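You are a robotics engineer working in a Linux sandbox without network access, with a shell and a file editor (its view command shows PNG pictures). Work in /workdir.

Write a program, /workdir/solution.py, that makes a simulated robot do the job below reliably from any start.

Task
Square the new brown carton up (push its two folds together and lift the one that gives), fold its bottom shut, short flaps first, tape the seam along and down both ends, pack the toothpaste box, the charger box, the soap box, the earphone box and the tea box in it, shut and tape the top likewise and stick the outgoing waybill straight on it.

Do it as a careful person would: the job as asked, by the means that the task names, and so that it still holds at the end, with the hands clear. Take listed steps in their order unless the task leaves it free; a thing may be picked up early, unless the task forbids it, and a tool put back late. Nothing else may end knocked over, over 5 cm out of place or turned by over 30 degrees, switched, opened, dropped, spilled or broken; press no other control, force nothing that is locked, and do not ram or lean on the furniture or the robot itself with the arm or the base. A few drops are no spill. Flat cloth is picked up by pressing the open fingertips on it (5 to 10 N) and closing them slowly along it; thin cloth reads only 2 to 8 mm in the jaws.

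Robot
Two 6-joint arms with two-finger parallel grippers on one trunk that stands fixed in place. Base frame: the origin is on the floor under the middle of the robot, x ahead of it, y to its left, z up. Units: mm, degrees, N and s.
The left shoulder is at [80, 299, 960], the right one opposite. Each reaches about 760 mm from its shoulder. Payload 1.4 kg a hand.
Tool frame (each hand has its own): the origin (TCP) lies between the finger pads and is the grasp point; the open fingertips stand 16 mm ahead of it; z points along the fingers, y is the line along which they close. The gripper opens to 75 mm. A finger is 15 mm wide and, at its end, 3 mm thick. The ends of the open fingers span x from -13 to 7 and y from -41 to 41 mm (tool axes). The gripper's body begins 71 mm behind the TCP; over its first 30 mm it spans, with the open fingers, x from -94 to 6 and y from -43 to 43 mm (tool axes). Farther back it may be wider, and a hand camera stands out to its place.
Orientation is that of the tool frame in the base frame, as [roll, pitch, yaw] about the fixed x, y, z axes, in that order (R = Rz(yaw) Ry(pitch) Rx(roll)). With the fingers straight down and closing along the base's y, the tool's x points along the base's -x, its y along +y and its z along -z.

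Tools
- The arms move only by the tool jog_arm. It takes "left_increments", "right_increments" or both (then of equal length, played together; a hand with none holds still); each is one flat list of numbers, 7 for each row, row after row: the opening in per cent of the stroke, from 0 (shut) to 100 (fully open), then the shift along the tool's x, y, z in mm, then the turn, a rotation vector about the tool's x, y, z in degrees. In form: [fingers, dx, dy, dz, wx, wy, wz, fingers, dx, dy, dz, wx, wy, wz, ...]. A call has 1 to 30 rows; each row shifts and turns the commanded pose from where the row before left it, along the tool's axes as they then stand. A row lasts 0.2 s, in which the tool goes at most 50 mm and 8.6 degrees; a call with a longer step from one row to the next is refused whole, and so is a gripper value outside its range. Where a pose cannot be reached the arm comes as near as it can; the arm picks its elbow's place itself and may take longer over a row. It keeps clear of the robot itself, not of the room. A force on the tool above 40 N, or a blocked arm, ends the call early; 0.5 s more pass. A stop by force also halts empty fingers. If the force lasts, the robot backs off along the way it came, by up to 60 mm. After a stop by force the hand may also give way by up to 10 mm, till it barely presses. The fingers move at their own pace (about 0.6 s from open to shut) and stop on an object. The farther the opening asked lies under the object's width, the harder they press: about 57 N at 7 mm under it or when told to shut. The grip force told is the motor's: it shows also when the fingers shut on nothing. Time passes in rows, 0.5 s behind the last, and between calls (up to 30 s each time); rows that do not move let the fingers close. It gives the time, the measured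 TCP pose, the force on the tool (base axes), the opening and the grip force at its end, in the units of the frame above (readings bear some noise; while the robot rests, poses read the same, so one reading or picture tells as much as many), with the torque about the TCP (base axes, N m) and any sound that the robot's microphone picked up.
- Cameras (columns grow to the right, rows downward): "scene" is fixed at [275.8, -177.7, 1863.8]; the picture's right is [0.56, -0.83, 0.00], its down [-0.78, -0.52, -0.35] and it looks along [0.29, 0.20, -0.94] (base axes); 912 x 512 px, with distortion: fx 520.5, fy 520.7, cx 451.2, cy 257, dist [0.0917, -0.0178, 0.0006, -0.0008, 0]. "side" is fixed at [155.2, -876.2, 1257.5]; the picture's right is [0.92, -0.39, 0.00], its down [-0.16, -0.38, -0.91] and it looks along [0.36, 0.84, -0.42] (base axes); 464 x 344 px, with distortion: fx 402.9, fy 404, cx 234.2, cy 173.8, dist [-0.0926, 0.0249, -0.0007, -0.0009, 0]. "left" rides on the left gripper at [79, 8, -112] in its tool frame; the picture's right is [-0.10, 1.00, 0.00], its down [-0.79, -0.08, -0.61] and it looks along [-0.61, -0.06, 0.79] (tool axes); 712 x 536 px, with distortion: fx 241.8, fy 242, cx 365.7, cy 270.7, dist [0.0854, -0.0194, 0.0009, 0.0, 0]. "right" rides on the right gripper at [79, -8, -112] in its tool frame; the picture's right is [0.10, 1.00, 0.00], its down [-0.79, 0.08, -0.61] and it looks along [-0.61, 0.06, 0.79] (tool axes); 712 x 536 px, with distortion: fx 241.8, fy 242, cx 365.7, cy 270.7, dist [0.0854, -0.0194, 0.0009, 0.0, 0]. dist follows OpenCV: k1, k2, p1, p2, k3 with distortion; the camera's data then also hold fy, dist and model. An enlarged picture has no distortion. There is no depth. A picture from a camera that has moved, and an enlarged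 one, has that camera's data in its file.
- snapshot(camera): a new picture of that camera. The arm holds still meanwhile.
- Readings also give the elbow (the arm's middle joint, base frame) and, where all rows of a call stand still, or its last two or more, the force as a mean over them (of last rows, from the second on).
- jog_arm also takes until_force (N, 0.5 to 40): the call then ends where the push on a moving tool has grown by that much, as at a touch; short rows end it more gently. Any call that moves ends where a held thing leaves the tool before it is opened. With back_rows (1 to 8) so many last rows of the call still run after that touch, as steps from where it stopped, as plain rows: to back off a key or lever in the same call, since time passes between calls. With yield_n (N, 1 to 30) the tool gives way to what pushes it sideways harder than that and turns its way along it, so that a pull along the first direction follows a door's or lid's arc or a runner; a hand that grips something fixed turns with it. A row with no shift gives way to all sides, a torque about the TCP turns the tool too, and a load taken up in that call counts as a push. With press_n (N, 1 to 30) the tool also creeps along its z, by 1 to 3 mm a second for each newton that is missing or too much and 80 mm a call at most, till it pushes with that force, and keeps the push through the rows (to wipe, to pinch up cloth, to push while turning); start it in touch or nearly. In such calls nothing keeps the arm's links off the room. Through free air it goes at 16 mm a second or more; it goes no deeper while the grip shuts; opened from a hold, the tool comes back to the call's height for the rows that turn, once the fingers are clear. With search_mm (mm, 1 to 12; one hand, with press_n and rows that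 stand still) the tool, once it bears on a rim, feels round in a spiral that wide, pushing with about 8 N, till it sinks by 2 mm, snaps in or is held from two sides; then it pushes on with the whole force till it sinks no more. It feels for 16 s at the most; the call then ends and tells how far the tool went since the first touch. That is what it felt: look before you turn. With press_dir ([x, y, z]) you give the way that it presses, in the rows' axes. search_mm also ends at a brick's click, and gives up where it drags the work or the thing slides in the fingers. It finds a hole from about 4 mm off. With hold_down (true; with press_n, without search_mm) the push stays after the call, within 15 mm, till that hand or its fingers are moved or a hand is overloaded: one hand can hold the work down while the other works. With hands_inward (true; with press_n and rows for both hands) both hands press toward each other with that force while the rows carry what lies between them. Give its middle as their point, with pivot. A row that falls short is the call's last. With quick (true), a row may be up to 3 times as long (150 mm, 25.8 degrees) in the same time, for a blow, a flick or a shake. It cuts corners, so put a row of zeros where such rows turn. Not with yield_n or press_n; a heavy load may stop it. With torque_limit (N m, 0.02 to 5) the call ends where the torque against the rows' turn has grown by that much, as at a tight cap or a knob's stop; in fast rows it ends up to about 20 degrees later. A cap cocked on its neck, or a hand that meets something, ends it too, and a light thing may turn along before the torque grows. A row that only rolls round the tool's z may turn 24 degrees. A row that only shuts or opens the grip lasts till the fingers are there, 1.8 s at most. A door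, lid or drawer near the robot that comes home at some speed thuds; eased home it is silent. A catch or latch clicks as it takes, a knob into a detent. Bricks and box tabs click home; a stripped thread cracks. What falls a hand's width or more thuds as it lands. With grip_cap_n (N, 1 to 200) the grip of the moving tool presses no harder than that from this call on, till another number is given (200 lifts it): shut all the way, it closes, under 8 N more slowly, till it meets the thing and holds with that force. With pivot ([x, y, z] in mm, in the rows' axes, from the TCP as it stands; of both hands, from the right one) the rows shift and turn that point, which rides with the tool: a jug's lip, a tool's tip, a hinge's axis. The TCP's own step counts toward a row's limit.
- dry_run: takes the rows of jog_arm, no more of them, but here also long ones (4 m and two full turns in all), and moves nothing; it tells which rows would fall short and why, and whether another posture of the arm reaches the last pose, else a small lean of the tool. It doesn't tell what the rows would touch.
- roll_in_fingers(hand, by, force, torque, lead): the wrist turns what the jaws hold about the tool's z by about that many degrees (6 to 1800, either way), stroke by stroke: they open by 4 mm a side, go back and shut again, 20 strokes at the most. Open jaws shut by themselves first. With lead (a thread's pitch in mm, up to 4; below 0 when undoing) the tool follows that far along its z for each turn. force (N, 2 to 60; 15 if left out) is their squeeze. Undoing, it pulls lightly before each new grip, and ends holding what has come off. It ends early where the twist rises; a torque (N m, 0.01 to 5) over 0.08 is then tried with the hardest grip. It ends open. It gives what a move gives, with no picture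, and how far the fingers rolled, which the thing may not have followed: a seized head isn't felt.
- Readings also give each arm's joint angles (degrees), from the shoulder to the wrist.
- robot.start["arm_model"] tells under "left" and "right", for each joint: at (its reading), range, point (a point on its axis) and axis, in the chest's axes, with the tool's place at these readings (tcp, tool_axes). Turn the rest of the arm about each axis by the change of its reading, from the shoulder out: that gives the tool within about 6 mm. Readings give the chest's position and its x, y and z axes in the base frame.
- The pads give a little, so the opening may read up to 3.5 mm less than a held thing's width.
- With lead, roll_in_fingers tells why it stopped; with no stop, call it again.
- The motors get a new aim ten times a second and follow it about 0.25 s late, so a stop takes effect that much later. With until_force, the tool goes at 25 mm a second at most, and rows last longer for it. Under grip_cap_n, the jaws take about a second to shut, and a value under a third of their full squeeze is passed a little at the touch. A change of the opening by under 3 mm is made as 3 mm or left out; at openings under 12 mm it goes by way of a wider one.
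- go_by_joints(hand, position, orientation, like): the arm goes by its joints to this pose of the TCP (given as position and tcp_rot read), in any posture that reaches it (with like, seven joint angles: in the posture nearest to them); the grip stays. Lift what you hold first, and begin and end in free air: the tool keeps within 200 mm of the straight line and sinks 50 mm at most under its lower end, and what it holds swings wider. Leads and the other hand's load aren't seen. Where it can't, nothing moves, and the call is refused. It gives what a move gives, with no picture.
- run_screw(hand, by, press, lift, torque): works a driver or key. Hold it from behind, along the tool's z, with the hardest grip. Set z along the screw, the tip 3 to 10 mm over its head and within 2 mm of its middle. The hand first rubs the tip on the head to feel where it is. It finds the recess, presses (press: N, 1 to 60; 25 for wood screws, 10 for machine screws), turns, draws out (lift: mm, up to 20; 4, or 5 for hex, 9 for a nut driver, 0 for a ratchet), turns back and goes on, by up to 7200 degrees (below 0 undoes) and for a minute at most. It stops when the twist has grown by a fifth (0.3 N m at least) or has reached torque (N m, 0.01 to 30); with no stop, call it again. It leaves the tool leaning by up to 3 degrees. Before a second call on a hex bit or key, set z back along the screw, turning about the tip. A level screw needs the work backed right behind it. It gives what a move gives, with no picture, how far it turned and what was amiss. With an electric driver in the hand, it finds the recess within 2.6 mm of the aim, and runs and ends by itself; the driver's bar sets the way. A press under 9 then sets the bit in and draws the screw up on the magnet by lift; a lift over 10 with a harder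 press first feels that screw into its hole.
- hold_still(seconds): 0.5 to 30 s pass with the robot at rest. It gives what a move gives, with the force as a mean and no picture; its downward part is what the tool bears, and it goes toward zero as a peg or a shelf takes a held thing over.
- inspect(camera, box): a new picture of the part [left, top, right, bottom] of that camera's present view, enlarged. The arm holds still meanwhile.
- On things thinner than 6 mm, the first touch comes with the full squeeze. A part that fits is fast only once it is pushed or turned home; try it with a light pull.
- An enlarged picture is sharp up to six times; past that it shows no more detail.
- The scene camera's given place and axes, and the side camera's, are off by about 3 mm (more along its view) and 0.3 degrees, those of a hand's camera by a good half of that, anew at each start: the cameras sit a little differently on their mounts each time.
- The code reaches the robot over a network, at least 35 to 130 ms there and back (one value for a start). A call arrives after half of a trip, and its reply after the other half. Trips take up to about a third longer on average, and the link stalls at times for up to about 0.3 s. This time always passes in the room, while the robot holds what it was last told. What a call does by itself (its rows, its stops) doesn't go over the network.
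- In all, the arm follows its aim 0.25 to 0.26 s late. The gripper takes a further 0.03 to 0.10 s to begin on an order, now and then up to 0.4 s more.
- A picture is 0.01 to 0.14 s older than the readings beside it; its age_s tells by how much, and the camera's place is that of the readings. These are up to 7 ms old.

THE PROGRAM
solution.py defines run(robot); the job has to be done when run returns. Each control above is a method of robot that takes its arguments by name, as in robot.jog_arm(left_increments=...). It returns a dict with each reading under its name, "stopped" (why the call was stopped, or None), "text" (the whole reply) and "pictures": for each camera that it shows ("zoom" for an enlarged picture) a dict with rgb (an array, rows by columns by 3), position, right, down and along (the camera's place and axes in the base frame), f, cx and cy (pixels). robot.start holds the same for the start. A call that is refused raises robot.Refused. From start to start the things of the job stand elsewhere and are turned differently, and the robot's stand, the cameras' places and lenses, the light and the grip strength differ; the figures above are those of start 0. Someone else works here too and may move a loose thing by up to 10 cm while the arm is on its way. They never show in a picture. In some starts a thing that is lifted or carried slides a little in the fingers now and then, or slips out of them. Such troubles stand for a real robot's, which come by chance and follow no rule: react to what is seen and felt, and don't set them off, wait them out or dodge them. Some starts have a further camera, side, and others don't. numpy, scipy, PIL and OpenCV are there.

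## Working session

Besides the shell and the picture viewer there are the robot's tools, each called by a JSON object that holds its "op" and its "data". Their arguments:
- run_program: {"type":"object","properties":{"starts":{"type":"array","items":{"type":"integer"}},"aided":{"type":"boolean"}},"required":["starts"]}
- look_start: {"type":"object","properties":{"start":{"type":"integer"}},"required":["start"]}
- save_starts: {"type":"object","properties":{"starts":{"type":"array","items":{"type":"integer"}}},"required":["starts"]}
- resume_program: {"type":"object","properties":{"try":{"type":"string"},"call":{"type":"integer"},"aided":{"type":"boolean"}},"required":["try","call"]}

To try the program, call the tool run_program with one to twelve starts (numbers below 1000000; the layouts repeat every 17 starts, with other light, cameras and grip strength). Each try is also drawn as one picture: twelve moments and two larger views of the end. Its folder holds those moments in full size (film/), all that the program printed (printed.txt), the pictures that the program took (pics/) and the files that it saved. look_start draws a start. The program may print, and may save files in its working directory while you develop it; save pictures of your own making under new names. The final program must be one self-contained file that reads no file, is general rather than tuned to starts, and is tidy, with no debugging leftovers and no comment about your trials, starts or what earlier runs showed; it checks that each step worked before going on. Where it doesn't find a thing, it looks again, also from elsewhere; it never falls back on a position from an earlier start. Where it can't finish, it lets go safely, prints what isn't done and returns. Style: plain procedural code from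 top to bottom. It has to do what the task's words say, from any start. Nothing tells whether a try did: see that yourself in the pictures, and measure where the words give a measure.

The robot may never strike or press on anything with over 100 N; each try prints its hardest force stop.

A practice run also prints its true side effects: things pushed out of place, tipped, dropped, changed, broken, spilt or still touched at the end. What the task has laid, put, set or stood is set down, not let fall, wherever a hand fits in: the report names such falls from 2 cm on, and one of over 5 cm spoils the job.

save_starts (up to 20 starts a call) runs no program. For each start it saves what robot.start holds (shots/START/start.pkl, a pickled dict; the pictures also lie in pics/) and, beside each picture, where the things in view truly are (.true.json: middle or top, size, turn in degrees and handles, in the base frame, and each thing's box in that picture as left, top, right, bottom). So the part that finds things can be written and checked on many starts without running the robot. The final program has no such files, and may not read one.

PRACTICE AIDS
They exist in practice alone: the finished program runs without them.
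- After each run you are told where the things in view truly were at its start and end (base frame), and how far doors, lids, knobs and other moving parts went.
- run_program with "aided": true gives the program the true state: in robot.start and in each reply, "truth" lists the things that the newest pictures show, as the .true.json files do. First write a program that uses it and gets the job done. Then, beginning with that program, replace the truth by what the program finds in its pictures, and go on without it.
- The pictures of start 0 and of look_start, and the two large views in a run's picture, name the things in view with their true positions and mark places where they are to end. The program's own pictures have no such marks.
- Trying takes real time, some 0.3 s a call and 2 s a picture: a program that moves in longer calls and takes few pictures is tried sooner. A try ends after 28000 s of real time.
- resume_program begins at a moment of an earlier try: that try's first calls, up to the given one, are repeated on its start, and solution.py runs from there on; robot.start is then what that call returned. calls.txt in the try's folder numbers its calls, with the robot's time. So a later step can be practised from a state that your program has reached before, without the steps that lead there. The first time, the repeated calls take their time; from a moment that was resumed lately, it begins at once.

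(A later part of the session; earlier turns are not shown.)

```bash
cd /workdir && cat src/c_carton.py src/c_room.py src/g_open.py
```

```text
# ---------------------------------------------------------------- the carton's model
# Its frame lies in its middle: x along the long walls, z towards the end that is being worked on.
# Walls and flaps are numbered short +x, short -x, long +y, long -y; flaps 4 to 7 are at the other end.

TABLE = 750.0
LENGTH, WIDTH, BOARD, FLAP = 220.0, 150.0, 3.5, 75.5
HALF_HEIGHT = (47.0, 47.0, 50.5, 50.5)
HALF_SPAN = (WIDTH / 2, WIDTH / 2, LENGTH / 2, LENGTH / 2)
LID = 54.0


def carton(T, corner=90.0, flaps=np.zeros(8)):
    return dict(pose=T, corner=corner, flaps=np.array(flaps, float))


def with_folds(box, flaps, fold):
    folds = box['flaps'].copy()
    folds[list(flaps)] = fold
    return {**box, 'flaps': folds}


def wall_frame(k, corner=90.0):
    """In the middle of a wall's inner face: x along the wall, y outward."""
    half_turn = pose(np.zeros(3), rot(Z, 180 * (k % 2)))
    if k < 2:
        return half_turn @ pose(LENGTH / 2 * X, rot(Z, corner - 180))
    return half_turn @ pose(rot(Z, corner) @ X * WIDTH / 2)


def flap_frame(k, fold, corner=90.0):
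    """In the middle of a flap's crease, on its inner face: x along the crease, y outward, z to its edge."""
    end = pose(np.zeros(3), rot(Y, 180 * (k // 4)))
    return wall_frame(k % 4, corner) @ end @ pose(HALF_HEIGHT[k % 4] * Z, rot(X, fold))


def panels(box):
    """The four walls and eight flaps, as blocks."""
    found = []
    for k in range(4):
        T = box['pose'] @ wall_frame(k, box['corner'])
        found.append((xf(T, Y * BOARD / 2), T[:3, :3], np.array([HALF_SPAN[k], BOARD / 2, HALF_HEIGHT[k]])))
    for k in range(8):
        T = box['pose'] @ flap_frame(k, box['flaps'][k], box['corner'])
        found.append((xf(T, [0, BOARD / 2, FLAP / 2]), T[:3, :3], np.array([HALF_SPAN[k % 4] - 2.5, BOARD / 2, FLAP / 2])))
    return found


CUBE = np.array([[i, j, k] for i in (-1, 1) for j in (-1, 1) for k in (-1, 1)], float)


def corners(blocks):
    return np.array([middle + (CUBE * half) @ turn.T for middle, turn, half in blocks])


def seam_heading(box):
    return heading(box['pose'][:3, 0])


def is_upright(box):
    return box['pose'][2, 2] > 0.9


def footprint(box):
    """The upright block that holds the whole carton."""
    turn = rot(Z, seam_heading(box))
    points = corners(panels(box)).reshape(-1, 3) @ turn
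    return turn @ (points.max(0) + points.min(0)) / 2, turn, np.ptp(points, axis=0) / 2


def set_down(box, spot, turn, lift=0.0):
    """The carton turned thus, with its middle over the spot and its lowest point `lift` over the table."""
    lowest = corners(panels({**box, 'pose': pose(np.zeros(3), turn)}))[..., 2].min()
    return {**box, 'pose': pose([spot[0], spot[1], TABLE + lift - lowest], turn)}


def on_face(frame, turn, at, tip):
    """The tool pose with this rotation whose fingertip rests on a panel's outer face, at its point (x, z)."""
    reach = np.abs(frame[:3, 1] @ turn) @ [7.5, 2.5, 0]
    return placed(xf(frame, [at[0], BOARD + reach, at[1]]), turn, tip)


# ---------------------------------------------------------------- the room

# A thing's parts: where they lie in its frame, their length, width and top, and their colour beside the table's.
# A box also has its ink: light or dark, and how long the two rows of its name are.
SHAPES = {
    'toothpaste box': [dict(at=(0, 0), size=(145, 40, 34), colour=(-0.42, 0.06, -0.1), ink=(1, 70, 62))],
    'charger box': [dict(at=(0, 0), size=(75, 52, 34), colour=(0.14, 0.08, 0.25), ink=(-1, 47, 48))],
    'soap box': [dict(at=(0, 0), size=(80, 52, 30), colour=(0.56, 0.24, -0.25), ink=(-1, 30, 35))],
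    'earphone box': [dict(at=(0, 0), size=(72, 50, 28), colour=(0.14, 0.09, -0.95), ink=(1, 29, 50))],
    'tea box': [dict(at=(0, 0), size=(68, 50, 40), colour=(-0.25, -0.28, -0.25), ink=(1, 31, 46))],
    'gun': [dict(at=(0, 0), size=(130, 22, 43), colour=(-0.22, 0.46, -0.4)),
            dict(at=(124.5, 27.4), size=(108, 108, 52), colour=(0.58, -0.5, -0.25), round=True),
            dict(at=(124.5, 27.4), size=(76, 76, 54), colour=(-0.2, 0.45, -0.35), round=True)],
    'feeder': [dict(at=(0, 0), size=(105, 118, 75), colour=(0.1, 0.17, -0.95)),
               dict(at=(-36, 0), size=(94, 60, 75), colour=(0.14, 0.08, 0.2))],
}
GUN_HEAD = dict(at=(160, -18), size=(168, 60, 52))
BOXES = [name for name in SHAPES if name.endswith('box')]
WEIGHTS = {'gun': (3.3, (115, 10, 23)), **{name: (0.7, (0, 0, 17)) for name in BOXES}}
THINGS = {}
PARKED = {hand: pose([200, 300 * SIDE[hand], 1010], lean()) for hand in HANDS}
ROOM = PLATFORM + [block([-50, 0, 1300], 0, [70, 70, 900]), block([60, 300, 920], 0, [100, 100, 160]),
                   block([60, -300, 920], 0, [100, 100, 160]), block([700, 0, TABLE - 50], 0, [1100, 3000, 100])]
ANYTHING = block([700, 0, TABLE], 0, [1100, 3000, 156])


def bulk(name, T):
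    """The blocks that a thing fills when it lies at T."""
    parts = SHAPES[name][:2] + [GUN_HEAD] * (name == 'gun')
    return [(xf(T, [*part['at'], part['size'][2] / 2]), T[:3, :3], np.array(part['size']) / 2) for part in parts]


def surroundings(*but):
    """Everything that an arm has to keep clear of, but for the things named."""
    blocks = ROOM + STATE['walls'] + [part for name, T in THINGS.items() if name not in but for part in bulk(name, T)]
    return blocks if 'carton' in but else blocks + panels(STATE['carton'])


def apart(blocks, others):
    """How far upright blocks stay from other ones, seen from above; below zero where they overlap."""
    gaps = [1e3]
    for middle, turn, half in blocks:
        for other_middle, other_turn, other_half in others:
            ways = np.r_[turn.T[:2], other_turn.T[:2]]
            gaps.append((np.abs(ways @ (middle - other_middle)) - np.abs(ways @ turn) @ half - np.abs(ways @ other_turn) @ other_half).max())
    return min(gaps)


def room_for(blocks):
    return apart(blocks, [part for name, T in THINGS.items() for part in bulk(name, T)])


def choose(what, options, scores):
    """The best option; after a trouble, any one that is nearly as good."""
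    scores = np.asarray(scores, float)
    best = int(np.argmax(scores + 5 * np.random.random(len(scores)) * (scores > 0) * (STATE['retries'] > 0)))
    debug(what, round(scores[best]), options[best] if np.ndim(options[best]) < 2 else best) if 'enter' not in what else 0
    if scores[best] < -2:
        fail(f'no room to {what}')
    return options[best]


def free_hands():
    return [hand for hand in HANDS if not ARM[hand]['load']]


def park(hand, opening=None):
    travel(hand, PARKED[hand], surroundings(), opening)


def back_off(hand):
    """Opens fingers that pinch something, and draws them back and up as far as the arm can."""
    if np.linalg.norm(xf(ARM[hand]['aim'], TIP) - xf(PARKED[hand], TIP)) < 30:
        return
    relax(hand)
    follow(12, **{hand: where(hand)})
    if ARM[hand]['held'] is None and finger_gap(hand) > 1:
        fingers(4, **{hand: min(100, finger_gap(hand) / 0.75 + 25)})
    for step in (lambda T: T @ shift(z=-35), lambda T: shift(z=25) @ T):
        T = eased(hand, step(ARM[hand]['aim']))
        if rate(hand, [[T]], ROOM + STATE['walls'], finger_gap(hand), None, other_arm(hand))[0] > 0:
            follow(10, **{hand: T})


def bring(poses, opening):
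    """Takes both hands to their poses, first the one whose place is the freer."""
    first, second = sorted(poses, key=lambda hand: -clearance(hand, solve(hand, poses[hand]), [], 40, None, other_arm(hand))[0])
    if clearance(first, solve(first, poses[first]), [], 40, None, other_arm(first))[0] < 15:
        park(second)
    for hand in (first, second):
        travel(hand, poses[hand], surroundings(), opening[hand] if isinstance(opening, dict) else opening)
    settle(*poses)


# ---------------------------------------------------------------- handling the carton

def left_fold():
    """On the table under the lying carton's left fold: y points along the long walls, away from the carton."""
    box = STATE['carton']
    return pose(box['pose'][:3, 3] * [1, 1, 0] + TABLE * Z, rot(Z, seam_heading(box) - 90)) @ shift(0, (LENGTH + WIDTH * cos(box['corner'])) / 2)


def at_left_fold(F, pitch, aside, slide, up, roll=35):
    return F @ placed([aside, -slide, up], rot(Y, -pitch) @ rot(X, -roll) @ lean(), TIP - 3 * Y)


def site_of(box):
    return np.r_[box['pose'][:2, 3], seam_heading(box)]


def drag_carton(site, span):
    """Slides the carton to a site under two fingertips, which press on its top this far from its middle."""
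    box = STATE['carton']
    top = corners(panels(box))[..., 2].max() - 1
    stations = 2 + int(np.abs(site - site_of(box)) @ [1, 1, 2] / 60)
    frames = [pose([*at[:2], top], rot(Z, at[2] - 90)) for at in np.linspace(site_of(box), site, stations)]
    options = [(inward, tilt, ahead) for inward in (0, 30, 60) for tilt in (0, 10, 20, 30, 40) for ahead in (-30, 0, 30)]
    ways, other = {}, None
    for hand in HANDS:
        tries = np.array([[placed(xf(F, [ahead, span * SIDE[hand], 0]), lean(-inward * SIDE[hand], tilt), TIP) for F in frames]
                          for inward, tilt, ahead in options])
        scores = rate(hand, np.concatenate([shift(z=25) @ tries[:, :1], tries], 1), surroundings('carton'), 0)
        ways[hand] = choose('press on the carton', tries, np.minimum(scores, 20) + [sin(o[0]) * o[1] / 4 - abs(o[2]) / 10 for o in options])
    bring({hand: shift(z=25) @ ways[hand][0] for hand in HANDS}, 0)
    if carton_moved():
        return drag_carton(site, span)
    follow(10, **{hand: [way[0], (way[0], -8 * Z)] for hand, way in ways.items()})
    for k in range(1, stations):
        follow(10, **{hand: (way[k], 2.5 * unit(way[k][:3, 3] - way[k - 1][:3, 3]) - 8 * Z) for hand, way in ways.items()})
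        for hand in HANDS:
            trim(hand, Z, 0.7, turning=False)
        report('dragged')
    for hand in HANDS:
        relax(hand)
    follow(10, **{hand: [way[-1], lifted(hand, 45, way[-1])] for hand, way in ways.items()})
    STATE['carton'] = moved(box, site, 1, 0, 0)


def move_carton(site, span, within=40):
    """Drags the carton until it stands at the site. It turns less than the fingertips do."""
    for _ in range(4):
        off = site - site_of(STATE['carton'])
        if np.abs(off) @ [1, 1, 3] < within:
            return
        drag_carton(site + off * [0, 0, 0.2], span)
        withdraw()
    fail('the carton does not slide')


def flat_site():
    return np.array([max(375, STATE['front'] + 90), 10, 90])


def working_room():
    """The part of the table that the carton and the left hand at its fold need."""
    x, y, _ = flat_site()
    return [block([x + 15, y, TABLE], 0, [310, 400, 10]), block([x, y + 190, TABLE], 0, [130, 150, 10])]


def slide_flat_carton():
    """Slides the flat carton to where both arms are strong, square to the robot."""
    now, best = site_of(STATE['carton']), flat_site()
    sites = [best + [x, y, seam] for x in range(-10, 61, 10) for y in range(-30, 61, 10) for seam in (-5, 0, 5)]

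    def sheet(site):
        return [block([*site[:2], TABLE], site[2], [374, 252, 10])]

    site = choose('lay the carton', sites, [50 + min(20, room_for(sheet(site))) + min(0, room_for(sheet((site + now) / 2)))
                                            - np.abs(site - best) @ [0.4, 0.2, 1] for site in sites])
    move_carton(site, 115, 32)


def push_folds_together(force, roll):
    """Squeezes the flat carton between the shut fingers and lifts it until it gives."""
    F = left_fold()
    along, free = F[:3, 1], surroundings('carton')

    def right_at(pitch, aside, slide, angle, up=0):
        place = [aside, -slide - LENGTH - 3 - WIDTH * cos(angle), 140 * sin(angle) + up]
        return F @ placed(place, rot(Y, -pitch) @ rot(X, 3 + angle / 6) @ lean(), TIP + 3 * Y)

    options = [(pitch, aside) for pitch in (0, 8, 16, 24, 32) for aside in (0, -15, 15)]
    cost = np.array([pitch / 4 + abs(aside) / 5 for pitch, aside in options])
    low = choose('reach the left fold', options, np.minimum(15, rate(
        'left', [[at_left_fold(F, *o, slide, 0) for slide in (-10, 60)] for o in options], free, 0) + 12) - cost + 12)
    high = choose('reach the right fold', options, np.minimum(15, rate(
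        'right', [[right_at(*o, 8, 0), right_at(*o, 60, 100)] for o in options], free, 0) + 6) - cost + 12)

    def left(slide, up, push=None, down=0):
        T = at_left_fold(F, *low, slide, up + table['left'], roll)
        return T if push is None else (T, -push * along - down * Z)

    def right(slide, angle, up, push=None, down=0):
        T = right_at(*high, slide, angle, up + table['right'])
        return T if push is None else (T, push * along - down * Z)

    def width():
        return (xf(where('left'), TIP) - xf(where('right'), TIP)) @ along

    table = {'left': 0, 'right': 0}
    bring({'left': left(-22, 22), 'right': right(20, 0, 22)}, 0)
    if carton_moved():
        return
    table = touch_down(left=left(-22, 0), right=right(20, 0, 0))
    follow(6, left=[left(-22, 3), left(-8, 3), left(-8, 3, 0, 4), left(0, 3, 6, 4)],
           right=[right(20, 0, 2), right(7, 0, 2), right(7, 0, 0, 0, 3), right(0, 0, 0, 6, 4)])
    gave = False
    if off_aim('left')[2] < 5.5:
        follow(10, left=left(0, 3, force, 4), right=right(0, 0, 0, min(force, 17), 0.6 * force))
    if off_aim('left')[2] < 9 and off_aim('left') @ along > -28:
        flat = width()
        follow(6, left=left(0, 28, force), right=right(0, 0, 0, min(force, 17), 0.6 * force))
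        report('left up')
        if off_aim('left') @ along > -35:
            follow(8, left=[left(0, 28, force), left(0, 8, 15)], right=[right(0, 6, 6, min(force, 18)), right(0, 22, 4, 15)])
            report('right up %.0f' % (flat - width()))
            gave = flat - width() > 8
    STATE['otherwise'] = [STATE['carton'], set_down({**STATE['carton'], 'corner': 45}, xf(F, [0, -60 - (LENGTH + WIDTH * cos(45)) / 2, 0]), STATE['carton']['pose'][:3, :3])]
    if gave:
        stations = [(32, 10), (45, 7), (62, 6), (80, 5), (95, 5)]
        follow(10, left=[left(0, 4, push, 1) for _, push in stations], right=[right(0, angle, 0, push) for angle, push in stations])
        follow(12, left=[left(0, 16, 5), left(60, 16, 5)], right=[right(0, 95, 0, 5), right(60, 95, 0, 5)])
        report('open')
        follow(12, left=[left(60, 16, 2), left(55, 16), left(40, 20), left(20, 45)],
               right=[right(60, 75, 0, 2), right(60, 55, 0), right(60, 30, 0), right(85, 30, 45)])
        STATE['carton'] = STATE['otherwise'][1]
    else:
        debug('again push')
        follow(10, left=[left(0, 3, 4, 2), left(-15, 20)], right=[right(0, 0, 0, 4, 2), right(15, 0, 20)])
    withdraw(corner=30)


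def bend_past_square():
    """Takes the raised fold between the open fingers and bends the walls well past square, since they spring back."""
    F, box = left_fold(), STATE['carton']
    along, free, corner = F[:3, 1], surroundings('carton'), box['corner']

    def right_at(pitch, angle, up=0, back=0):
        place = [0, -back - LENGTH - 3 - WIDTH * cos(angle), 138 * sin(angle) - 1 + up]
        return F @ placed(place, rot(Y, -pitch) @ rot(X, 24) @ lean(), TIP - 20 * Y)

    pitches = [0, 8, 16, 24, 32]
    low = choose('reach the left fold', pitches, rate('left', [[at_left_fold(F, p, 0, -12, 0)] for p in pitches], free, 0) + 10)
    high = choose('reach the right fold', pitches, rate('right', [[right_at(p, a) for a in (corner, 90, 135)] for p in pitches], free, 40))
    bring({'left': at_left_fold(F, low, 0, -24, 22), 'right': right_at(high, corner, 30, 10)}, {'left': 0, 'right': 53})
    if carton_moved():
        return
    table = touch_down(left=at_left_fold(F, low, 0, -24, 0))['left']
    follow(10, left=[at_left_fold(F, low, 0, slide, table + 4) for slide in (-24, -8)], right=right_at(high, corner, 0, 8))
    STATE['otherwise'] = [box]
    follow(10, left=[(at_left_fold(F, low, 0, 0, table + 3), -4 * along - 3 * Z)],
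           right=[(right_at(high, angle), 3 * along - np.clip(angle - 55, 0, 42) / 6 * Z) for angle in np.linspace(corner, 100, 4)])
    report('square')
    follow(20, left=[at_left_fold(F, low, 0, -20, 8), at_left_fold(F, low, 0, -70, 70)])
    STATE['carton'] = set_down({**box, 'corner': 125}, xf(F, [0, -70, 0]), box['pose'][:3, :3])
    park('left')
    follow(10, right=[(right_at(high, angle), -3 * Z) for angle in (110, 120, 130, 138)])
    report('over')
    wait(10)
    follow(10, right=[right_at(high, angle, 5) for angle in (125, 110, 95, 80)] + [right_at(high, 80, 50)])
    STATE['carton'] = set_down({**box, 'corner': 85}, xf(F, [0, -116, 0]), box['pose'][:3, :3])
    withdraw(corner=15)


def square_up():
    for force, roll in ((21, 38), (23, 35), (23, 41), (26, 38), (26, 32), (28, 40), (28, 35), (26, 36)):
        if STATE['carton']['corner'] < 20:
            slide_flat_carton()
            push_folds_together(force, roll)
        if 20 <= STATE['carton']['corner'] < 72:
            bend_past_square()
        if STATE['carton']['corner'] >= 72:
            return
    fail('the carton does not open')


def work_site():
    """Where the carton is folded and taped, and its heading: there the arms need not cross while the gun goes round it."""
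    return np.array([max(405, STATE['front'] + 95), -50, 141])


def moved(box, site, share, roll, lift):
    """The carton when it has gone this share of the way to a site, rolled about its length and lifted."""
    now = site_of(box)
    x, y, seam = now + (site - now) * share
    return set_down(box, (x, y), rot(Z, seam) @ rot(X, roll) @ rot(Z, -now[2]) @ box['pose'][:3, :3], lift)


def stand_up(last_bend):
    """Pinches the upper flap of the lying carton and stands it up at the work site. Bending the flap in eases a high reach."""
    box, site = STATE['carton'], work_site()
    if is_upright(box):
        return
    way = [moved(box, site, *step) for step in ((0, 0, 0), (0, 12, 6), (0.2, 25, 22), (0.5, 45, 26))]
    standing = moved(box, site, 1, 90, 0)
    edge = pose(xf(standing['pose'], [0, WIDTH / 2, 0]) * [1, 1, 0] + TABLE * Z, rot(Z, site[2]))
    way += [{**box, 'pose': edge @ pose(lift * Z, rot(X, -tilt)) @ inv(edge) @ standing['pose']} for tilt, lift in ((18, 20), (18, 0), (10, 0), (3, 0))]
    bends = (-16, -6, 0, 0, 0, 0, last_bend / 2, last_bend)

    def pinching(slant, flip, aside):
        grip = pose([aside, BOARD / 2, 52], rot(Y, slant) @ axes(-Z, flip * Y))
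        poses = [b['pose'] @ flap_frame(3, bend, b['corner']) @ grip for b, bend in zip(way, bends)]
        poses[0][:3, 3] = (box['pose'] @ flap_frame(3, box['flaps'][3], box['corner']) @ grip)[:3, 3]
        return [poses[0] @ shift(z=-60)] + poses + [pose(poses[-1][:3, 3] + 62 * Z, rot(edge[:3, 0], -12) @ poses[-1][:3, :3])]

    options = [(slant, flip, aside) for slant in range(-15, 61, 15) for flip in (1, -1) for aside in (-75, -50, -25, 0)]
    scores = rate('right', [pinching(*o) for o in options], surroundings('carton'), 37)
    poses = pinching(*choose('pinch the flap', options, np.minimum(scores, 20) + [o[2] / 15 for o in options]))
    travel('right', poses[0], surroundings(), 50)
    settle('right')
    if carton_moved():
        return stand_up(last_bend)
    follow(15, right=poses[1])
    fingers(5, right=0)
    report('pinched %.1f' % finger_gap('right'))
    check_pinch('right')
    STATE['otherwise'] = [box, standing]
    follow(12, 4, right=poses[2:6])
    report('up')
    settle('right', within=4)
    follow(8, 3, right=poses[6:9])
    report('down')
    fingers(4, right=25)
    follow(15, openings={'right': 70}, right=poses[9])
    STATE['carton'] = standing
    withdraw(corner=4)
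    if not is_upright(STATE['carton']):
        fail('the carton does not stand')


def lay_down():
    """Squeezes the standing carton between two fingertips and tips it away from the robot, on to its side.

    The tips hold only while they stand nearly square to the walls, so they keep their slant and spin as the carton rolls.
    """
    box = STATE['carton']
    C = box['pose']
    rolls = (0, 12, 26, 42, 58, 74, 88)
    way = [moved(box, site_of(box), 0, roll, 5 * sin(2 * roll))['pose'] for roll in rolls]
    ways, pushes = {}, {}
    for k, hand in enumerate(HANDS):
        spot = xf(wall_frame(k, box['corner']), [-50 * SIDE[hand], BOARD + 2, -24])
        pushes[hand] = -(C @ wall_frame(k, box['corner']))[:3, 1]
        slants = [cos(15) * pushes[hand] + sin(15) * C[:3, :3] @ [0, -sin(pitch), -cos(pitch)] for pitch in range(20, 101, 10)]
        tries = np.array([[placed(xf(T, spot), axes(along, rot(C[:3, 0], spin + min(roll, 52)) @ Z), TIP) for roll, T in zip(rolls, way)]
                          for along in slants for spin in range(0, 360, 15)])
        ends = pose(-30 * pushes[hand]) @ tries[:, [0, -1]]
        ways[hand] = choose('take the carton by its ends', tries, overall(*(rate(hand, poses, surroundings('carton'), 0) for poses in (tries, ends))))

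    def holding(k, inward, force=0):
        return {hand: (pose(inward * pushes[hand]) @ ways[hand][k], force * pushes[hand]) for hand in HANDS}

    bring({hand: T for hand, (T, _) in holding(0, -25).items()}, 0)
    if carton_moved():
        return lay_down()
    report('near')
    STATE['otherwise'] = [box, moved(box, site_of(box), 0, 90, 0)]
    follow(6, **holding(0, 2))
    follow(8, **holding(0, 4, 9))
    report('squeezed')
    for k in range(1, len(rolls)):
        follow(10, 4, **holding(k, 4, 9))
        for hand in HANDS:
            trim(hand, pushes[hand], 0.5, turning=False)
        report('rolled')
    for hand in HANDS:
        relax(hand)
    follow(8, **holding(-1, 0))
    follow(12, **holding(-1, -30))
    STATE['carton'] = STATE['otherwise'][1]
    withdraw()


def lay_on_side():
    """Lays the carton down with its open end towards the robot; from then on that is the end that is worked on."""
    site = np.array([max(430, STATE['front'] + 115), 0, 90])
    if is_upright(STATE['carton']):
        move_carton(site, 80)
        lay_down()
    if is_upright(STATE['carton']):
        fail('the carton does not tip over')
    move_carton(site, 80, 75)
    box = STATE['carton']
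    STATE['carton'] = carton(box['pose'] @ pose(np.zeros(3), rot(X, 180)), 180 - box['corner'], box['flaps'][[4, 5, 7, 6, 0, 1, 3, 2]])
    STATE['flipped'] = True
```

```bash
cd /workdir && sed -n 455,562p runs/123_start62/log.txt | cut -c1-170; echo; sed -n 440,483p runs/123_start75/log.txt | cut -c1-170; echo; sed -n 425,465p runs/123_start76/log.txt | cut -c1-170
```

```text
dragged th 91.1 [416 -15 802] az 103 xz -0 Z [  0   0 100] fl [91 90 90 90] [-5  0  1] [1 0 1] give 50 63
dragged th 91.1 [421  -5 802] az 89 xz -0 Z [  0   0 100] fl [91 90 90 90] [-2  2  1] [ 5 -1  2] give 47 62
dragged th 91.1 [423   3 802] az 76 xz -0 Z [  0   0 100] fl [91 90 90 90] [-1  3  1] [ 5 -5  2] give 45 58
dragged th 91.1 [424  12 802] az 62 xz -0 Z [  0   0 100] fl [91 90 90 90] [2 6 1] [ 5 -4  2] give 41 54
  found [420.  18.] 62.3 91.0 [90. 90. 90. 90. 90. 90. 90. 90.] 1.0
rest th 91.1 [424  12 801] az 62 xz -1 Z [  0   0 100] fl [91 90 90 90] [-9 -5  1] [-5  6  3] give 7 8
press on the carton 29 43
press on the carton 29 43
  outline 160 0.98
dragged th 91.1 [424  12 802] az 62 xz -1 Z [  0   1 100] fl [91 90 90 90] [-3 -2  1] [ 12 -11   1] give 46 58
dragged th 91.1 [418  26 802] az 55 xz -1 Z [  0   1 100] fl [91 90 90 90] [-4  4  1] [ 4 -1  2] give 42 57
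  found [414.  32.] 54.5 91.1 [90. 90. 90. 90. 90. 90. 90. 90.] 1.0
rest th 91.1 [417  26 802] az 55 xz -1 Z [  0   1 100] fl [91 90 90 90] [-6 -3  0] [-3 -1  0] give 4 4
press on the carton 29 43
press on the carton 29 43
  outline 160 0.99
dragged th 91.1 [418  26 802] az 55 xz -0 Z [  0   1 100] fl [91 90 90 90] [-4  1  1] [ 10 -13   1] give 37 58
  found [414.  32.] 54.5 91.2 [90. 90. 90. 90. 90. 90. 90. 90.] 1.0
rest th 91.1 [417  26 802] az 55 xz -1 Z [  1   0 100] fl [91 90 90 90] [-6 -3 -2] [-8  3  2] give 4 8
press on the carton 29 43
press on the carton 29 43
  outline 160 0.99
dragged th 91.1 [417  26 802] az 55 xz -0 Z [  0   0 100] fl [91 90 90 90] [-2  0  1] [ 10 -13   1] give 38 57
  found [414.  32.] 54.5 91.3 [90. 90. 90. 90. 90. 90. 90. 90.] 1.0
rest th 91.1 [417  26 802] az 55 xz -1 Z [  1   0 100] fl [91 90 90 90] [-6 -5 -1] [-5  3 -1] give 7 7
again: the carton does not slide
  found [414.  32.] 54.5 91.2 [90. 90. 90. 90. 90. 90. 90. 90.] 1.0
rest th 91.1 [417  26 802] az 55 xz -1 Z [  1   0 100] fl [91 90 90 90] [-6 -5 -1] [-4  3  0] give 7 7
press on the carton 29 43
press on the carton 26 40
  outline 160 0.99
dragged th 91.1 [417  26 802] az 55 xz -0 Z [  0   0 100] fl [91 90 90 90] [-5  1  1] [  8 -14   0] give 37 50
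  found [414.  32.] 54.4 91.2 [90. 90. 90. 90. 90. 90. 90. 90.] 1.0
rest th 91.1 [417  26 802] az 55 xz -1 Z [  1   0 100] fl [91 90 90 90] [-6 -1  0] [-5  3  1] give 2 4
press on the carton 26 40
press on the carton 26 44
  outline 160 0.99
dragged th 91.1 [417  26 802] az 55 xz -0 Z [  0   0 100] fl [91 90 90 90] [-3  0  0] [10 -7  2] give 28 59
  found [414.  32.] 54.6 91.3 [90. 90. 90. 90. 90. 90. 90. 90.] 1.0
rest th 91.1 [417  26 802] az 55 xz -1 Z [  0   0 100] fl [91 90 90 90] [-3 -2  0] [-7 -1 -1] give 4 7
press on the carton 29 43
press on the carton 29 43
  outline 160 0.99
dragged th 91.1 [418  26 802] az 55 xz -1 Z [  0   1 100] fl [91 90 90 90] [-3  3  1] [15 -9  1] give 36 59
  found [414.  32.] 54.3 91.3 [90. 90. 90. 90. 90. 90. 90. 90.] 1.0
rest th 91.1 [417  26 802] az 54 xz -1 Z [  0   0 100] fl [91 90 90 90] [-5 -5  0] [-4 -1  0] give 6 4
press on the carton 29 43
press on the carton 29 43
  outline 160 0.99
dragged th 91.1 [417  26 802] az 54 xz -1 Z [  0   1 100] fl [91 90 90 90] [-5  2  1] [15 -7  1] give 38 58
  found [413.  33.] 54.3 91.3 [90. 90. 90. 90. 90. 90. 90. 90.] 1.0
rest th 91.1 [417  26 802] az 54 xz -1 Z [  0   0 100] fl [91 90 90 90] [-8 -7  1] [-4  4  1] give 8 6
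again: the carton does not slide
  found [413.  32.] 54.1 91.2 [90. 90. 90. 90. 90. 90. 90. 90.] 0.98
rest th 91.1 [417  26 802] az 54 xz -1 Z [  0   0 100] fl [91 90 90 90] [-8 -7  1] [-3  4  1] give 8 6
press on the carton 29 43
press on the carton 26 42
  outline 160 0.99
dragged th 91.1 [417  26 802] az 54 xz -1 Z [  0   1 100] fl [91 90 90 90] [-4  1  1] [ 5 -9  2] give 37 40
  found [413.  33.] 54.1 91.2 [90. 90. 90. 90. 90. 90. 90. 90.] 1.0
rest th 91.1 [417  26 802] az 54 xz -1 Z [  0   0 100] fl [91 90 90 90] [-6 -5 -3] [-3  0  1] give 7 3
press on the carton 26 40
press on the carton 29 43
  outline 160 0.99
dragged th 91.1 [417  26 802] az 54 xz -1 Z [  0   1 100] fl [91 90 90 90] [-1  0 -1] [ 10 -11   1] give 29 55
  found [413.  32.] 54.0 91.2 [90. 90. 90. 90. 90. 90. 90. 90.] 1.0
rest th 91.1 [417  26 802] az 54 xz -1 Z [  0   0 100] fl [91 90 90 90] [-6 -5 -2] [-4  0  0] give 6 5
press on the carton 29 43
press on the carton 26 42
  outline 160 0.99
dragged th 91.1 [417  26 802] az 54 xz -1 Z [  0   1 100] fl [91 90 90 90] [-5  0  1] [  7 -10   1] give 42 45
  found [413.  32.] 54.0 91.2 [90. 90. 90. 90. 90. 90. 90. 90.] 1.0
rest th 91.1 [417  26 802] az 54 xz -1 Z [  0   0 100] fl [91 90 90 90] [-5 -3 -1] [-5  3 -2] give 4 8
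press on the carton 29 43
press on the carton 26 40
  outline 160 0.99
dragged th 91.1 [417  27 802] az 54 xz -0 Z [  0   1 100] fl [91 90 90 90] [-5  1  1] [  9 -12  -1] give 38 50
  found [413.  32.] 54.0 91.2 [90. 90. 90. 90. 90. 90. 90. 90.] 1.0
rest th 91.1 [417  27 802] az 54 xz -1 Z [  0   0 100] fl [91 90 90 90] [-2 -4  1] [-6  2  1] give 7 3
again: the carton does not slide
  found [413.  33.] 54.0 90.6 [90. 90. 90. 90. 90. 90. 90. 90.] 0.99
rest th 91.1 [417  27 802] az 54 xz -1 Z [  0   0 100] fl [91 90 90 90] [-2 -4  1] [-6  1  1] give 7 2
press on the carton 29 43
press on the carton 29 43
  outline 160 0.99
dragged th 91.1 [417  27 802] az 54 xz -0 Z [  0   1 100] fl [91 90 90 90] [-6  2  1] [ 10 -10   1] give 36 54
  found [413.  32.] 54.2 90.7 [90. 90. 90. 90. 90. 90. 90. 90.] 1.0
rest th 91.1 [417  27 802] az 54 xz -0 Z [  1   0 100] fl [91 90 90 90] [-4 -1 -1] [-4  3 -3] give 3 9
press on the carton 29 43
press on the carton 29 43
  outline 160 0.99
dragged th 91.1 [417  27 802] az 54 xz -0 Z [  0   0 100] fl [91 90 90 90] [-4  2  0] [  7 -12   1] give 39 56
  found [413.  32.] 53.9 90.9 [90. 90. 90. 90. 90. 90. 90. 90.] 1.0
rest th 91.1 [417  27 802] az 54 xz -1 Z [  0   0 100] fl [91 90 90 90] [-3 -5 -3] [-5  2  3] give 8 5
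press on the carton 26 40
press on the carton 26 40
  outline 160 0.99
dragged th 91.1 [417  27 802] az 54 xz -1 Z [  0   1 100] fl [91 90 90 90] [-4  2  0] [  8 -14   0] give 29 45
  found [413.  32.] 53.7 91.0 [90. 90. 90. 90. 90. 90. 90. 90.] 1.0
rest th 91.1 [417  27 802] az 54 xz -0 Z [  1   0 100] fl [91 90 90 90] [-7 -3 -2] [-4  0  0] give 5 2
press on the carton 26 44
press on the carton 29 43
  outline 160 0.99
dragged th 91.1 [417  27 802] az 54 xz -0 Z [  0   0 100] fl [91 90 90 90] [-4  2  1] [11 -8  1] give 41 55
  found [413.  33.] 53.5 91.2 [90. 90. 90. 90. 90. 90. 90. 90.] 1.0
rest th 91.1 [417  27 802] az 54 xz -1 Z [  0   0 100] fl [91 90 90 90] [-7 -2  1] [-4  5  1] give 4 7
again: the carton does not slide
Stopped: the carton does not slide. Not done: put the tape gun back; lay the waybill on; rub the waybill down

  near gun 0.59 [3. 5.] -1
  alike 0.91 700.0
  alike 0.87 246.0
  gap 21.8 [-2.4  0.8 -1.5]
saved s21 at 1533.1
STEP 21 lay the waybill on
  near feeder 0.66 [-2. -2.] -1
pinch the label 50 (0, 1, 40, 0)
  label [23.2 31.8 35.9  7.5] 0.7
  outline 160 1.0
  label [96.  30.3  3.7  4.5] 0.4
  label [ 78.5 -30.1   4.2   4.4] 0.69
  label [95.9 30.   3.7  4.6] 0.38
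  label [ 78.5 -30.1   4.2   4.5] 0.69
  label [95.9 29.8  3.7  4.5] 0.36
  label [ 78.4 -30.3   4.2   4.4] 0.67
press on the label 42 72
  found [407.  35.] 47.3 92.5 [90. 90. 90. 90. 90. 90. 90. 90.] 0.92
rest th 92.5 [412  37 802] az 48 xz -1 Z [  0   0 100] fl [90 90 90 90] [-2 -1  2] [ 1  3 -1] give 5 6
saved s22 at 1615.9
STEP 22 rub the waybill down
  label [50.2  7.7  0.1 -0.1] 0.0
  label [50.2  7.6  0.1 -0.2] 0.0
  label [48.  10.7  0.1  1.7] 0.0
again: the waybill is not seen on the carton
  found [407.  35.] 47.4 92.4 [90. 90. 90. 90. 90. 90. 90. 90.] 0.94
rest th 92.5 [412  37 802] az 48 xz -1 Z [  0   0 100] fl [90 90 90 90] [-2 -1  2] [1 3 0] give 5 6
  label [51.7  5.1  0.1 -2.7] 0.0
  label [48.  10.6  0.1  1.6] 0.0
  label [47.8 10.8  0.1  1.8] 0.0
again: the waybill is not seen on the carton
  found [408.  35.] 47.3 92.6 [90. 90. 90. 90. 90. 90. 90. 90.] 0.93
rest th 92.5 [412  37 802] az 48 xz -1 Z [  0   0 100] fl [90 90 90 90] [-2  0  2] [2 3 0] give 4 6
  label [49.4 10.6  0.1  2. ] 0.0
  label [48.6 10.2  0.1  1.7] 0.0
  label [50.2 10.7  0.1  2. ] 0.0
again: the waybill is not seen on the carton
  found [407.  35.] 47.3 92.6 [90. 90. 90. 90. 90. 90. 90. 90.] 0.94
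rest th 92.5 [412  37 802] az 48 xz -1 Z [  0   0 100] fl [90 90 90 90] [-2  0  2] [2 3 0] give 4 6
  label [48.7 10.   0.1  1.5] 0.0
  label [50.2 10.2  0.1  1.7] 0.0
  label [48.5 10.4  0.1  1.8] 0.0
again: the waybill is not seen on the carton
Stopped: the waybill is not seen on the carton. Not done: rub the waybill down

take the gun 12 40
  near gun 0.59 [6. 9.] 2
  alike 0.81 475.0
  alike 0.76 29.0
  gap 21.7 [ 1.5 -0.1 -0.4]
saved s21 at 1396.5
STEP 21 lay the waybill on
  near feeder 0.61 [-0.  3.] 0
pinch the label -3 (45, 1, 65, -40)
again: no room to pinch the label
  found [414.  32.] 52.4 90.9 [90. 90. 90. 90. 90. 90. 90. 90.] 1.0
rest th 90.6 [421  36 802] az 53 xz -1 Z [  0   0 100] fl [90 90 90 90] [-4  3  1] [ 2 -2  1] give 2 8
  near feeder 0.6 [1. 1.] 0
pinch the label 4 (45, 1, 65, -40)
  label [ 0.8 -0.8 -3.9  0. ] 0.96
  outline 160 1.0
  label [51.1 25.2  2.2  0.1] 0.0
  near feeder 0.64 [-1. -1.] 0
pinch the label -4 (45, 1, 65, -40)
again: no room to pinch the label
  found [414.  32.] 52.4 90.9 [90. 90. 90. 90. 90. 90. 90. 90.] 1.0
rest th 90.6 [421  36 802] az 53 xz -1 Z [  0   0 100] fl [90 90 90 90] [-5  3  1] [-1 -3  1] give 2 5
  near feeder 0.62 [1. 1.] 1
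pinch the label 7 (45, 1, 65, -40)
  label [ 0.8 -0.9 -4.1 -0.5] 0.95
  outline 160 1.0
  label [50.  23.4  2.2 -0.9] 0.0
  near feeder 0.64 [-1. -1.] 0
pinch the label -5 (45, 1, 65, -40)
again: no room to pinch the label
  found [414.  32.] 52.2 90.4 [90. 90. 90. 90. 90. 90. 90. 90.] 1.0
rest th 90.6 [421  36 802] az 53 xz -1 Z [  0   0 100] fl [90 90 90 90] [-5  3  1] [-2 -4  2] give 2 5
  near feeder 0.6 [1. 1.] 0
pinch the label 10 (45, 1, 65, -40)
  label [ 0.5 -0.7 -3.8 -0.5] 0.96
  outline 160 1.0
  label [51.5 24.6  2.2 -0.2] 0.0
  near feeder 0.64 [-1. -1.] 0
pinch the label -8 (45, 1, 65, -40)
again: no room to pinch the label
Stopped: no room to pinch the label. Not done: lay the waybill on; rub the waybill down
```

```bash
cd /workdir && cat pk.py; ls runs/123_start75/pics | tail -30; cat src/d_see.py
```

```text
import sys,os,glob
def pics(run):
    L=[l.split() for l in open(f'/workdir/runs/{run}/calls.txt')]
    C=[float(l[1]) for l in L if l[-1] in('snapshot','inspect')]
    P=sorted((f for f in os.listdir(f'/workdir/runs/{run}/pics') if f.endswith('png') and not f.startswith('000')),key=lambda f:int(f.split('_')[0]))
    return C,P
if __name__=='__main__':
    C,P=pics(sys.argv[1]);print(len(C),len(P))
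    print(*[f'{t}:{p[:-4]}' for t,p in zip(C,P) if float(sys.argv[2])<=t<=float(sys.argv[3])])
977_side.json
977_side.png
979_scene.json
979_scene.png
980_side.json
980_side.png
983_scene.json
983_scene.png
984_side.json
984_side.png
986_scene.json
986_scene.png
987_side.json
987_side.png
989_scene.json
989_scene.png
990_side.json
990_side.png
992_scene.json
992_scene.png
993_side.json
993_side.png
995_scene.json
995_scene.png
996_side.json
996_side.png
998_scene.json
998_scene.png
999_side.json
999_side.png


# ---------------------------------------------------------------- pictures

CAMERA_AT = np.array([79.0, 0, -112])
TABLE_GREEN = np.array([-0.19, -0.17])
SIGHT = unit(np.array([-0.26, 0, 1]))


def take_view(camera, picture):
    place = pose(picture['position'], np.array([picture['right'], picture['down'], picture['along']]).T)
    lens = np.array([[picture['f'], 0, picture['cx']], [0, picture.get('fy', picture['f']), picture['cy']], [0, 0, 1]])
    view = dict(camera=camera, rgb=picture['rgb'], lens=lens, dist=np.array(picture.get('dist', np.zeros(5)), float), place=place,
                arms=[as_obstacle(hand, joints(hand), finger_gap(hand), ARM[hand]['held']) for hand in HANDS if hand != camera])
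    if camera in HANDS:
        view.update(q=joints(camera), gap=finger_gap(camera), place=inv(reading(camera)) @ place)
    return view


def look(camera, point=None, radius=200):
    """A new picture; enlarged about a point, if one is given."""
    robot, whole = STATE['robot'], STATE['whole'].get(camera)
    if camera in HANDS:
        wait(0.6)
    if point is not None and whole is not None:
        whole = {**whole, 'q': joints(camera)} if camera in HANDS else whole
        size = np.array(whole['rgb'].shape[1::-1])
        half = radius * whole['lens'][0, 0] / np.linalg.norm(view_pose(whole)[:3, 3] - point) * size / size[1]
        middle = np.clip(project(whole, point)[0], half, size - half)
        if (half < size / 2).all():
            box = np.r_[middle - half, middle + half].astype(int).tolist()
            return take_view(camera, note(robot.inspect(camera=camera, box=box))['pictures']['zoom'])
    STATE['whole'][camera] = take_view(camera, note(robot.snapshot(camera=camera))['pictures'][camera])
    return STATE['whole'][camera]


def view_pose(view):
    if view['camera'] in HANDS:
        return tool_pose(view['camera'], view['q']) @ pose(ARM[view['camera']]['errors'][9:]) @ view['place']
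    error = STATE['scene error']
    return pose(view['place'][:3, 3] + error[:3], from_vector(error[3:]) @ view['place'][:3, :3])


def project(view, points):
    """The pixels at which points are seen; far outside the picture for those that lie beside or behind the camera."""
    x, y, z = xf(inv(view_pose(view)), np.reshape(points, (-1, 3))).T
    ahead = z > 0.5 * np.hypot(x, y)
    x, y = x / np.where(ahead, z, 1e9), y / np.where(ahead, z, 1e9)
    r, (k1, k2, p1, p2, _) = x * x + y * y, view['dist']
    grow = 1 + k1 * r + k2 * r * r
    flat = np.c_[x * grow + 2 * p1 * x * y + p2 * (r + 2 * x * x), y * grow + 2 * p2 * x * y + p1 * (r + 2 * y * y), np.ones(len(x))]
    return np.where(ahead[:, None], flat @ view['lens'][:2].T, -1e4)


def sight_lines(view, pixels):
    """The directions, in the camera's axes, in which these pixels look."""
    if len(pixels) == 0:
        return np.zeros((0, 3))
    flat = cv2.undistortPoints(np.array(pixels, float).reshape(-1, 1, 2), view['lens'], view['dist'])[:, 0]
    return unit(np.c_[flat, np.ones(len(flat))])


def on_plane(view, pixels, height):
    T = view_pose(view)
    rays = sight_lines(view, pixels) @ T[:3, :3].T
    return T[:3, 3] + rays * (height - T[2, 3]) / np.minimum(rays[:, 2:], -1e-3)


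def sample(view, image, points, outside=0):
    """What an image that goes with this view shows at points in space, laid out in rows and columns."""
    pixels = project(view, points).reshape(points.shape[:2] + (2,)).astype('f4')
    return cv2.remap(image.astype('f4'), pixels, None, cv2.INTER_LINEAR, borderValue=(outside,) * 3)


def grid(frame, xs, ys):
    return xf(frame, np.stack(np.meshgrid(xs, ys, [0.0], indexing='ij'), -1)[:, :, 0])


def tint(view):
    """For each pixel, how much redder, bluer and brighter it is than the table, as logarithms."""
    if 'tint' not in view:
        red, green, blue = np.log(cv2.GaussianBlur(view['rgb'].astype('f4'), (0, 0), 0.8) + 4).transpose(2, 0, 1)
        colour = np.dstack([red - green, blue - green, green])
        if view['camera'] not in STATE['table colour']:
            seen = sample(view, colour, grid(shift(z=TABLE), np.arange(330, 620, 6), np.arange(-500, 500, 6))).reshape(-1, 3)
            seen = seen[(seen[:, 2] > 3.9) & (np.abs(seen[:, :2] - TABLE_GREEN).max(1) < 0.14)]
            alike = (np.abs(seen[::8, None, :2] - seen[:, :2]).max(2) < 0.025)
            STATE['table colour'][view['camera']] = np.median(seen[alike[np.argmax(alike.sum(1))]], 0)
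        view['tint'] = (colour - STATE['table colour'][view['camera']]).transpose(2, 0, 1)
    return view['tint']


def is_table(view, within=0.11):
    red, blue, light = tint(view)
    return (np.hypot(red, blue) < within) & (light > -1.1)


def is_brown(view):
    red, blue, light = tint(view)
    return (red > 0.18) & (blue < -0.08) & (np.abs(red - blue - 0.58) < 0.25) & (light > -1.6)


def disc(radius):
    return cv2.getStructuringElement(cv2.MORPH_ELLIPSE, (2 * radius + 1,) * 2)


def grow(mask, by):
    """Widens a mask by so many pixels, or narrows it."""
    return (cv2.dilate if by > 0 else cv2.erode)(mask.astype('u1'), disc(abs(by))) > 0


def patches(mask, least):
    """The connected parts of a mask that have at least so many pixels, the largest first."""
    _, labels, stats, _ = cv2.connectedComponentsWithStats(mask.astype('u1'), connectivity=4)
    return [labels == k for k in 1 + np.argsort(-stats[1:, 4]) if stats[k, 4] >= least]


def outline(view, inside, thing, most=160):
    """Sight lines along the border of `inside`, where it runs between the thing and the bare table."""
    table = np.any(patches(grow(is_table(view), -1), inside.size / 100) + [np.zeros_like(inside)], 0)
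    border = grow(inside, 1) & ~grow(inside, -1) & grow(table, 4) & grow(thing, 3)
    pixels = np.argwhere(border)[:, ::-1]
    return view, sight_lines(view, np.random.default_rng(0).permutation(pixels)[:most])


def ray_gaps(outlines, blocks):
    """By how much each sight line misses the blocks; below zero, how deep it runs through them."""
    places = [view_pose(view) for view, _ in outlines]
    origins = np.concatenate([np.tile(T[:3, 3], (len(lines), 1)) for T, (_, lines) in zip(places, outlines)])
    rays = np.concatenate([lines @ T[:3, :3].T for T, (_, lines) in zip(places, outlines)])
    middles, turns, halves = map(np.array, zip(*blocks))
    along, one, two = rays @ turns, [1, 2, 0], [2, 0, 1]
    reach = halves[:, None, one] * np.abs(along[..., two]) + halves[:, None, two] * np.abs(along[..., one])
    gaps = np.abs(np.cross((origins - middles[:, None]) @ turns, along)) - reach
    return (gaps / np.sqrt(np.maximum(1 - along ** 2, 1e-6))).max(2).min(0)


def fit(gaps, guess, leeway, scales=(12, 4, 1.5)):
    """The values near the guess that make the gaps small, outliers aside, and the gaps that remain."""
    guess, leeway = np.array(guess, float), np.array(leeway, float)

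    def errors(change, scale):
        miss = gaps(guess + change * leeway) / scale
        return np.r_[np.sign(miss) * np.sqrt(np.log1p(miss ** 2)) / 3, change]

    change = np.zeros(len(guess))
    for scale in scales:
        change = least_squares(errors, change, args=(scale,), ftol=1e-3, xtol=1e-3, max_nfev=15).x
    return guess + change * leeway, gaps(guess + change * leeway)


def viewpoints(hand, target, distances, blocks):
    """Hand poses, and their postures, that show the target from these distances."""
    turns = [lean(towards, tilt, towards - yaw) for towards in range(-180, 180, 30) for tilt in range(0, 61, 15)
             for yaw in range(-90, 91, 30) if tilt or not towards]
    poses = np.array([placed(target - distance * turn @ SIGHT, turn, CAMERA_AT) for turn in turns for distance in distances])
    poses = poses[(margin(posture(hand, poses)) > 10) & (poses[:, 0] @ np.r_[CAMERA_AT, 1] > min(target[0] - 90, 230))]
    if len(poses):
        poses = poses[clearance(hand, posture(hand, poses), blocks, 75, ARM[hand]['held'], other_arm(hand)) > 30]
    return poses, posture(hand, poses)
```

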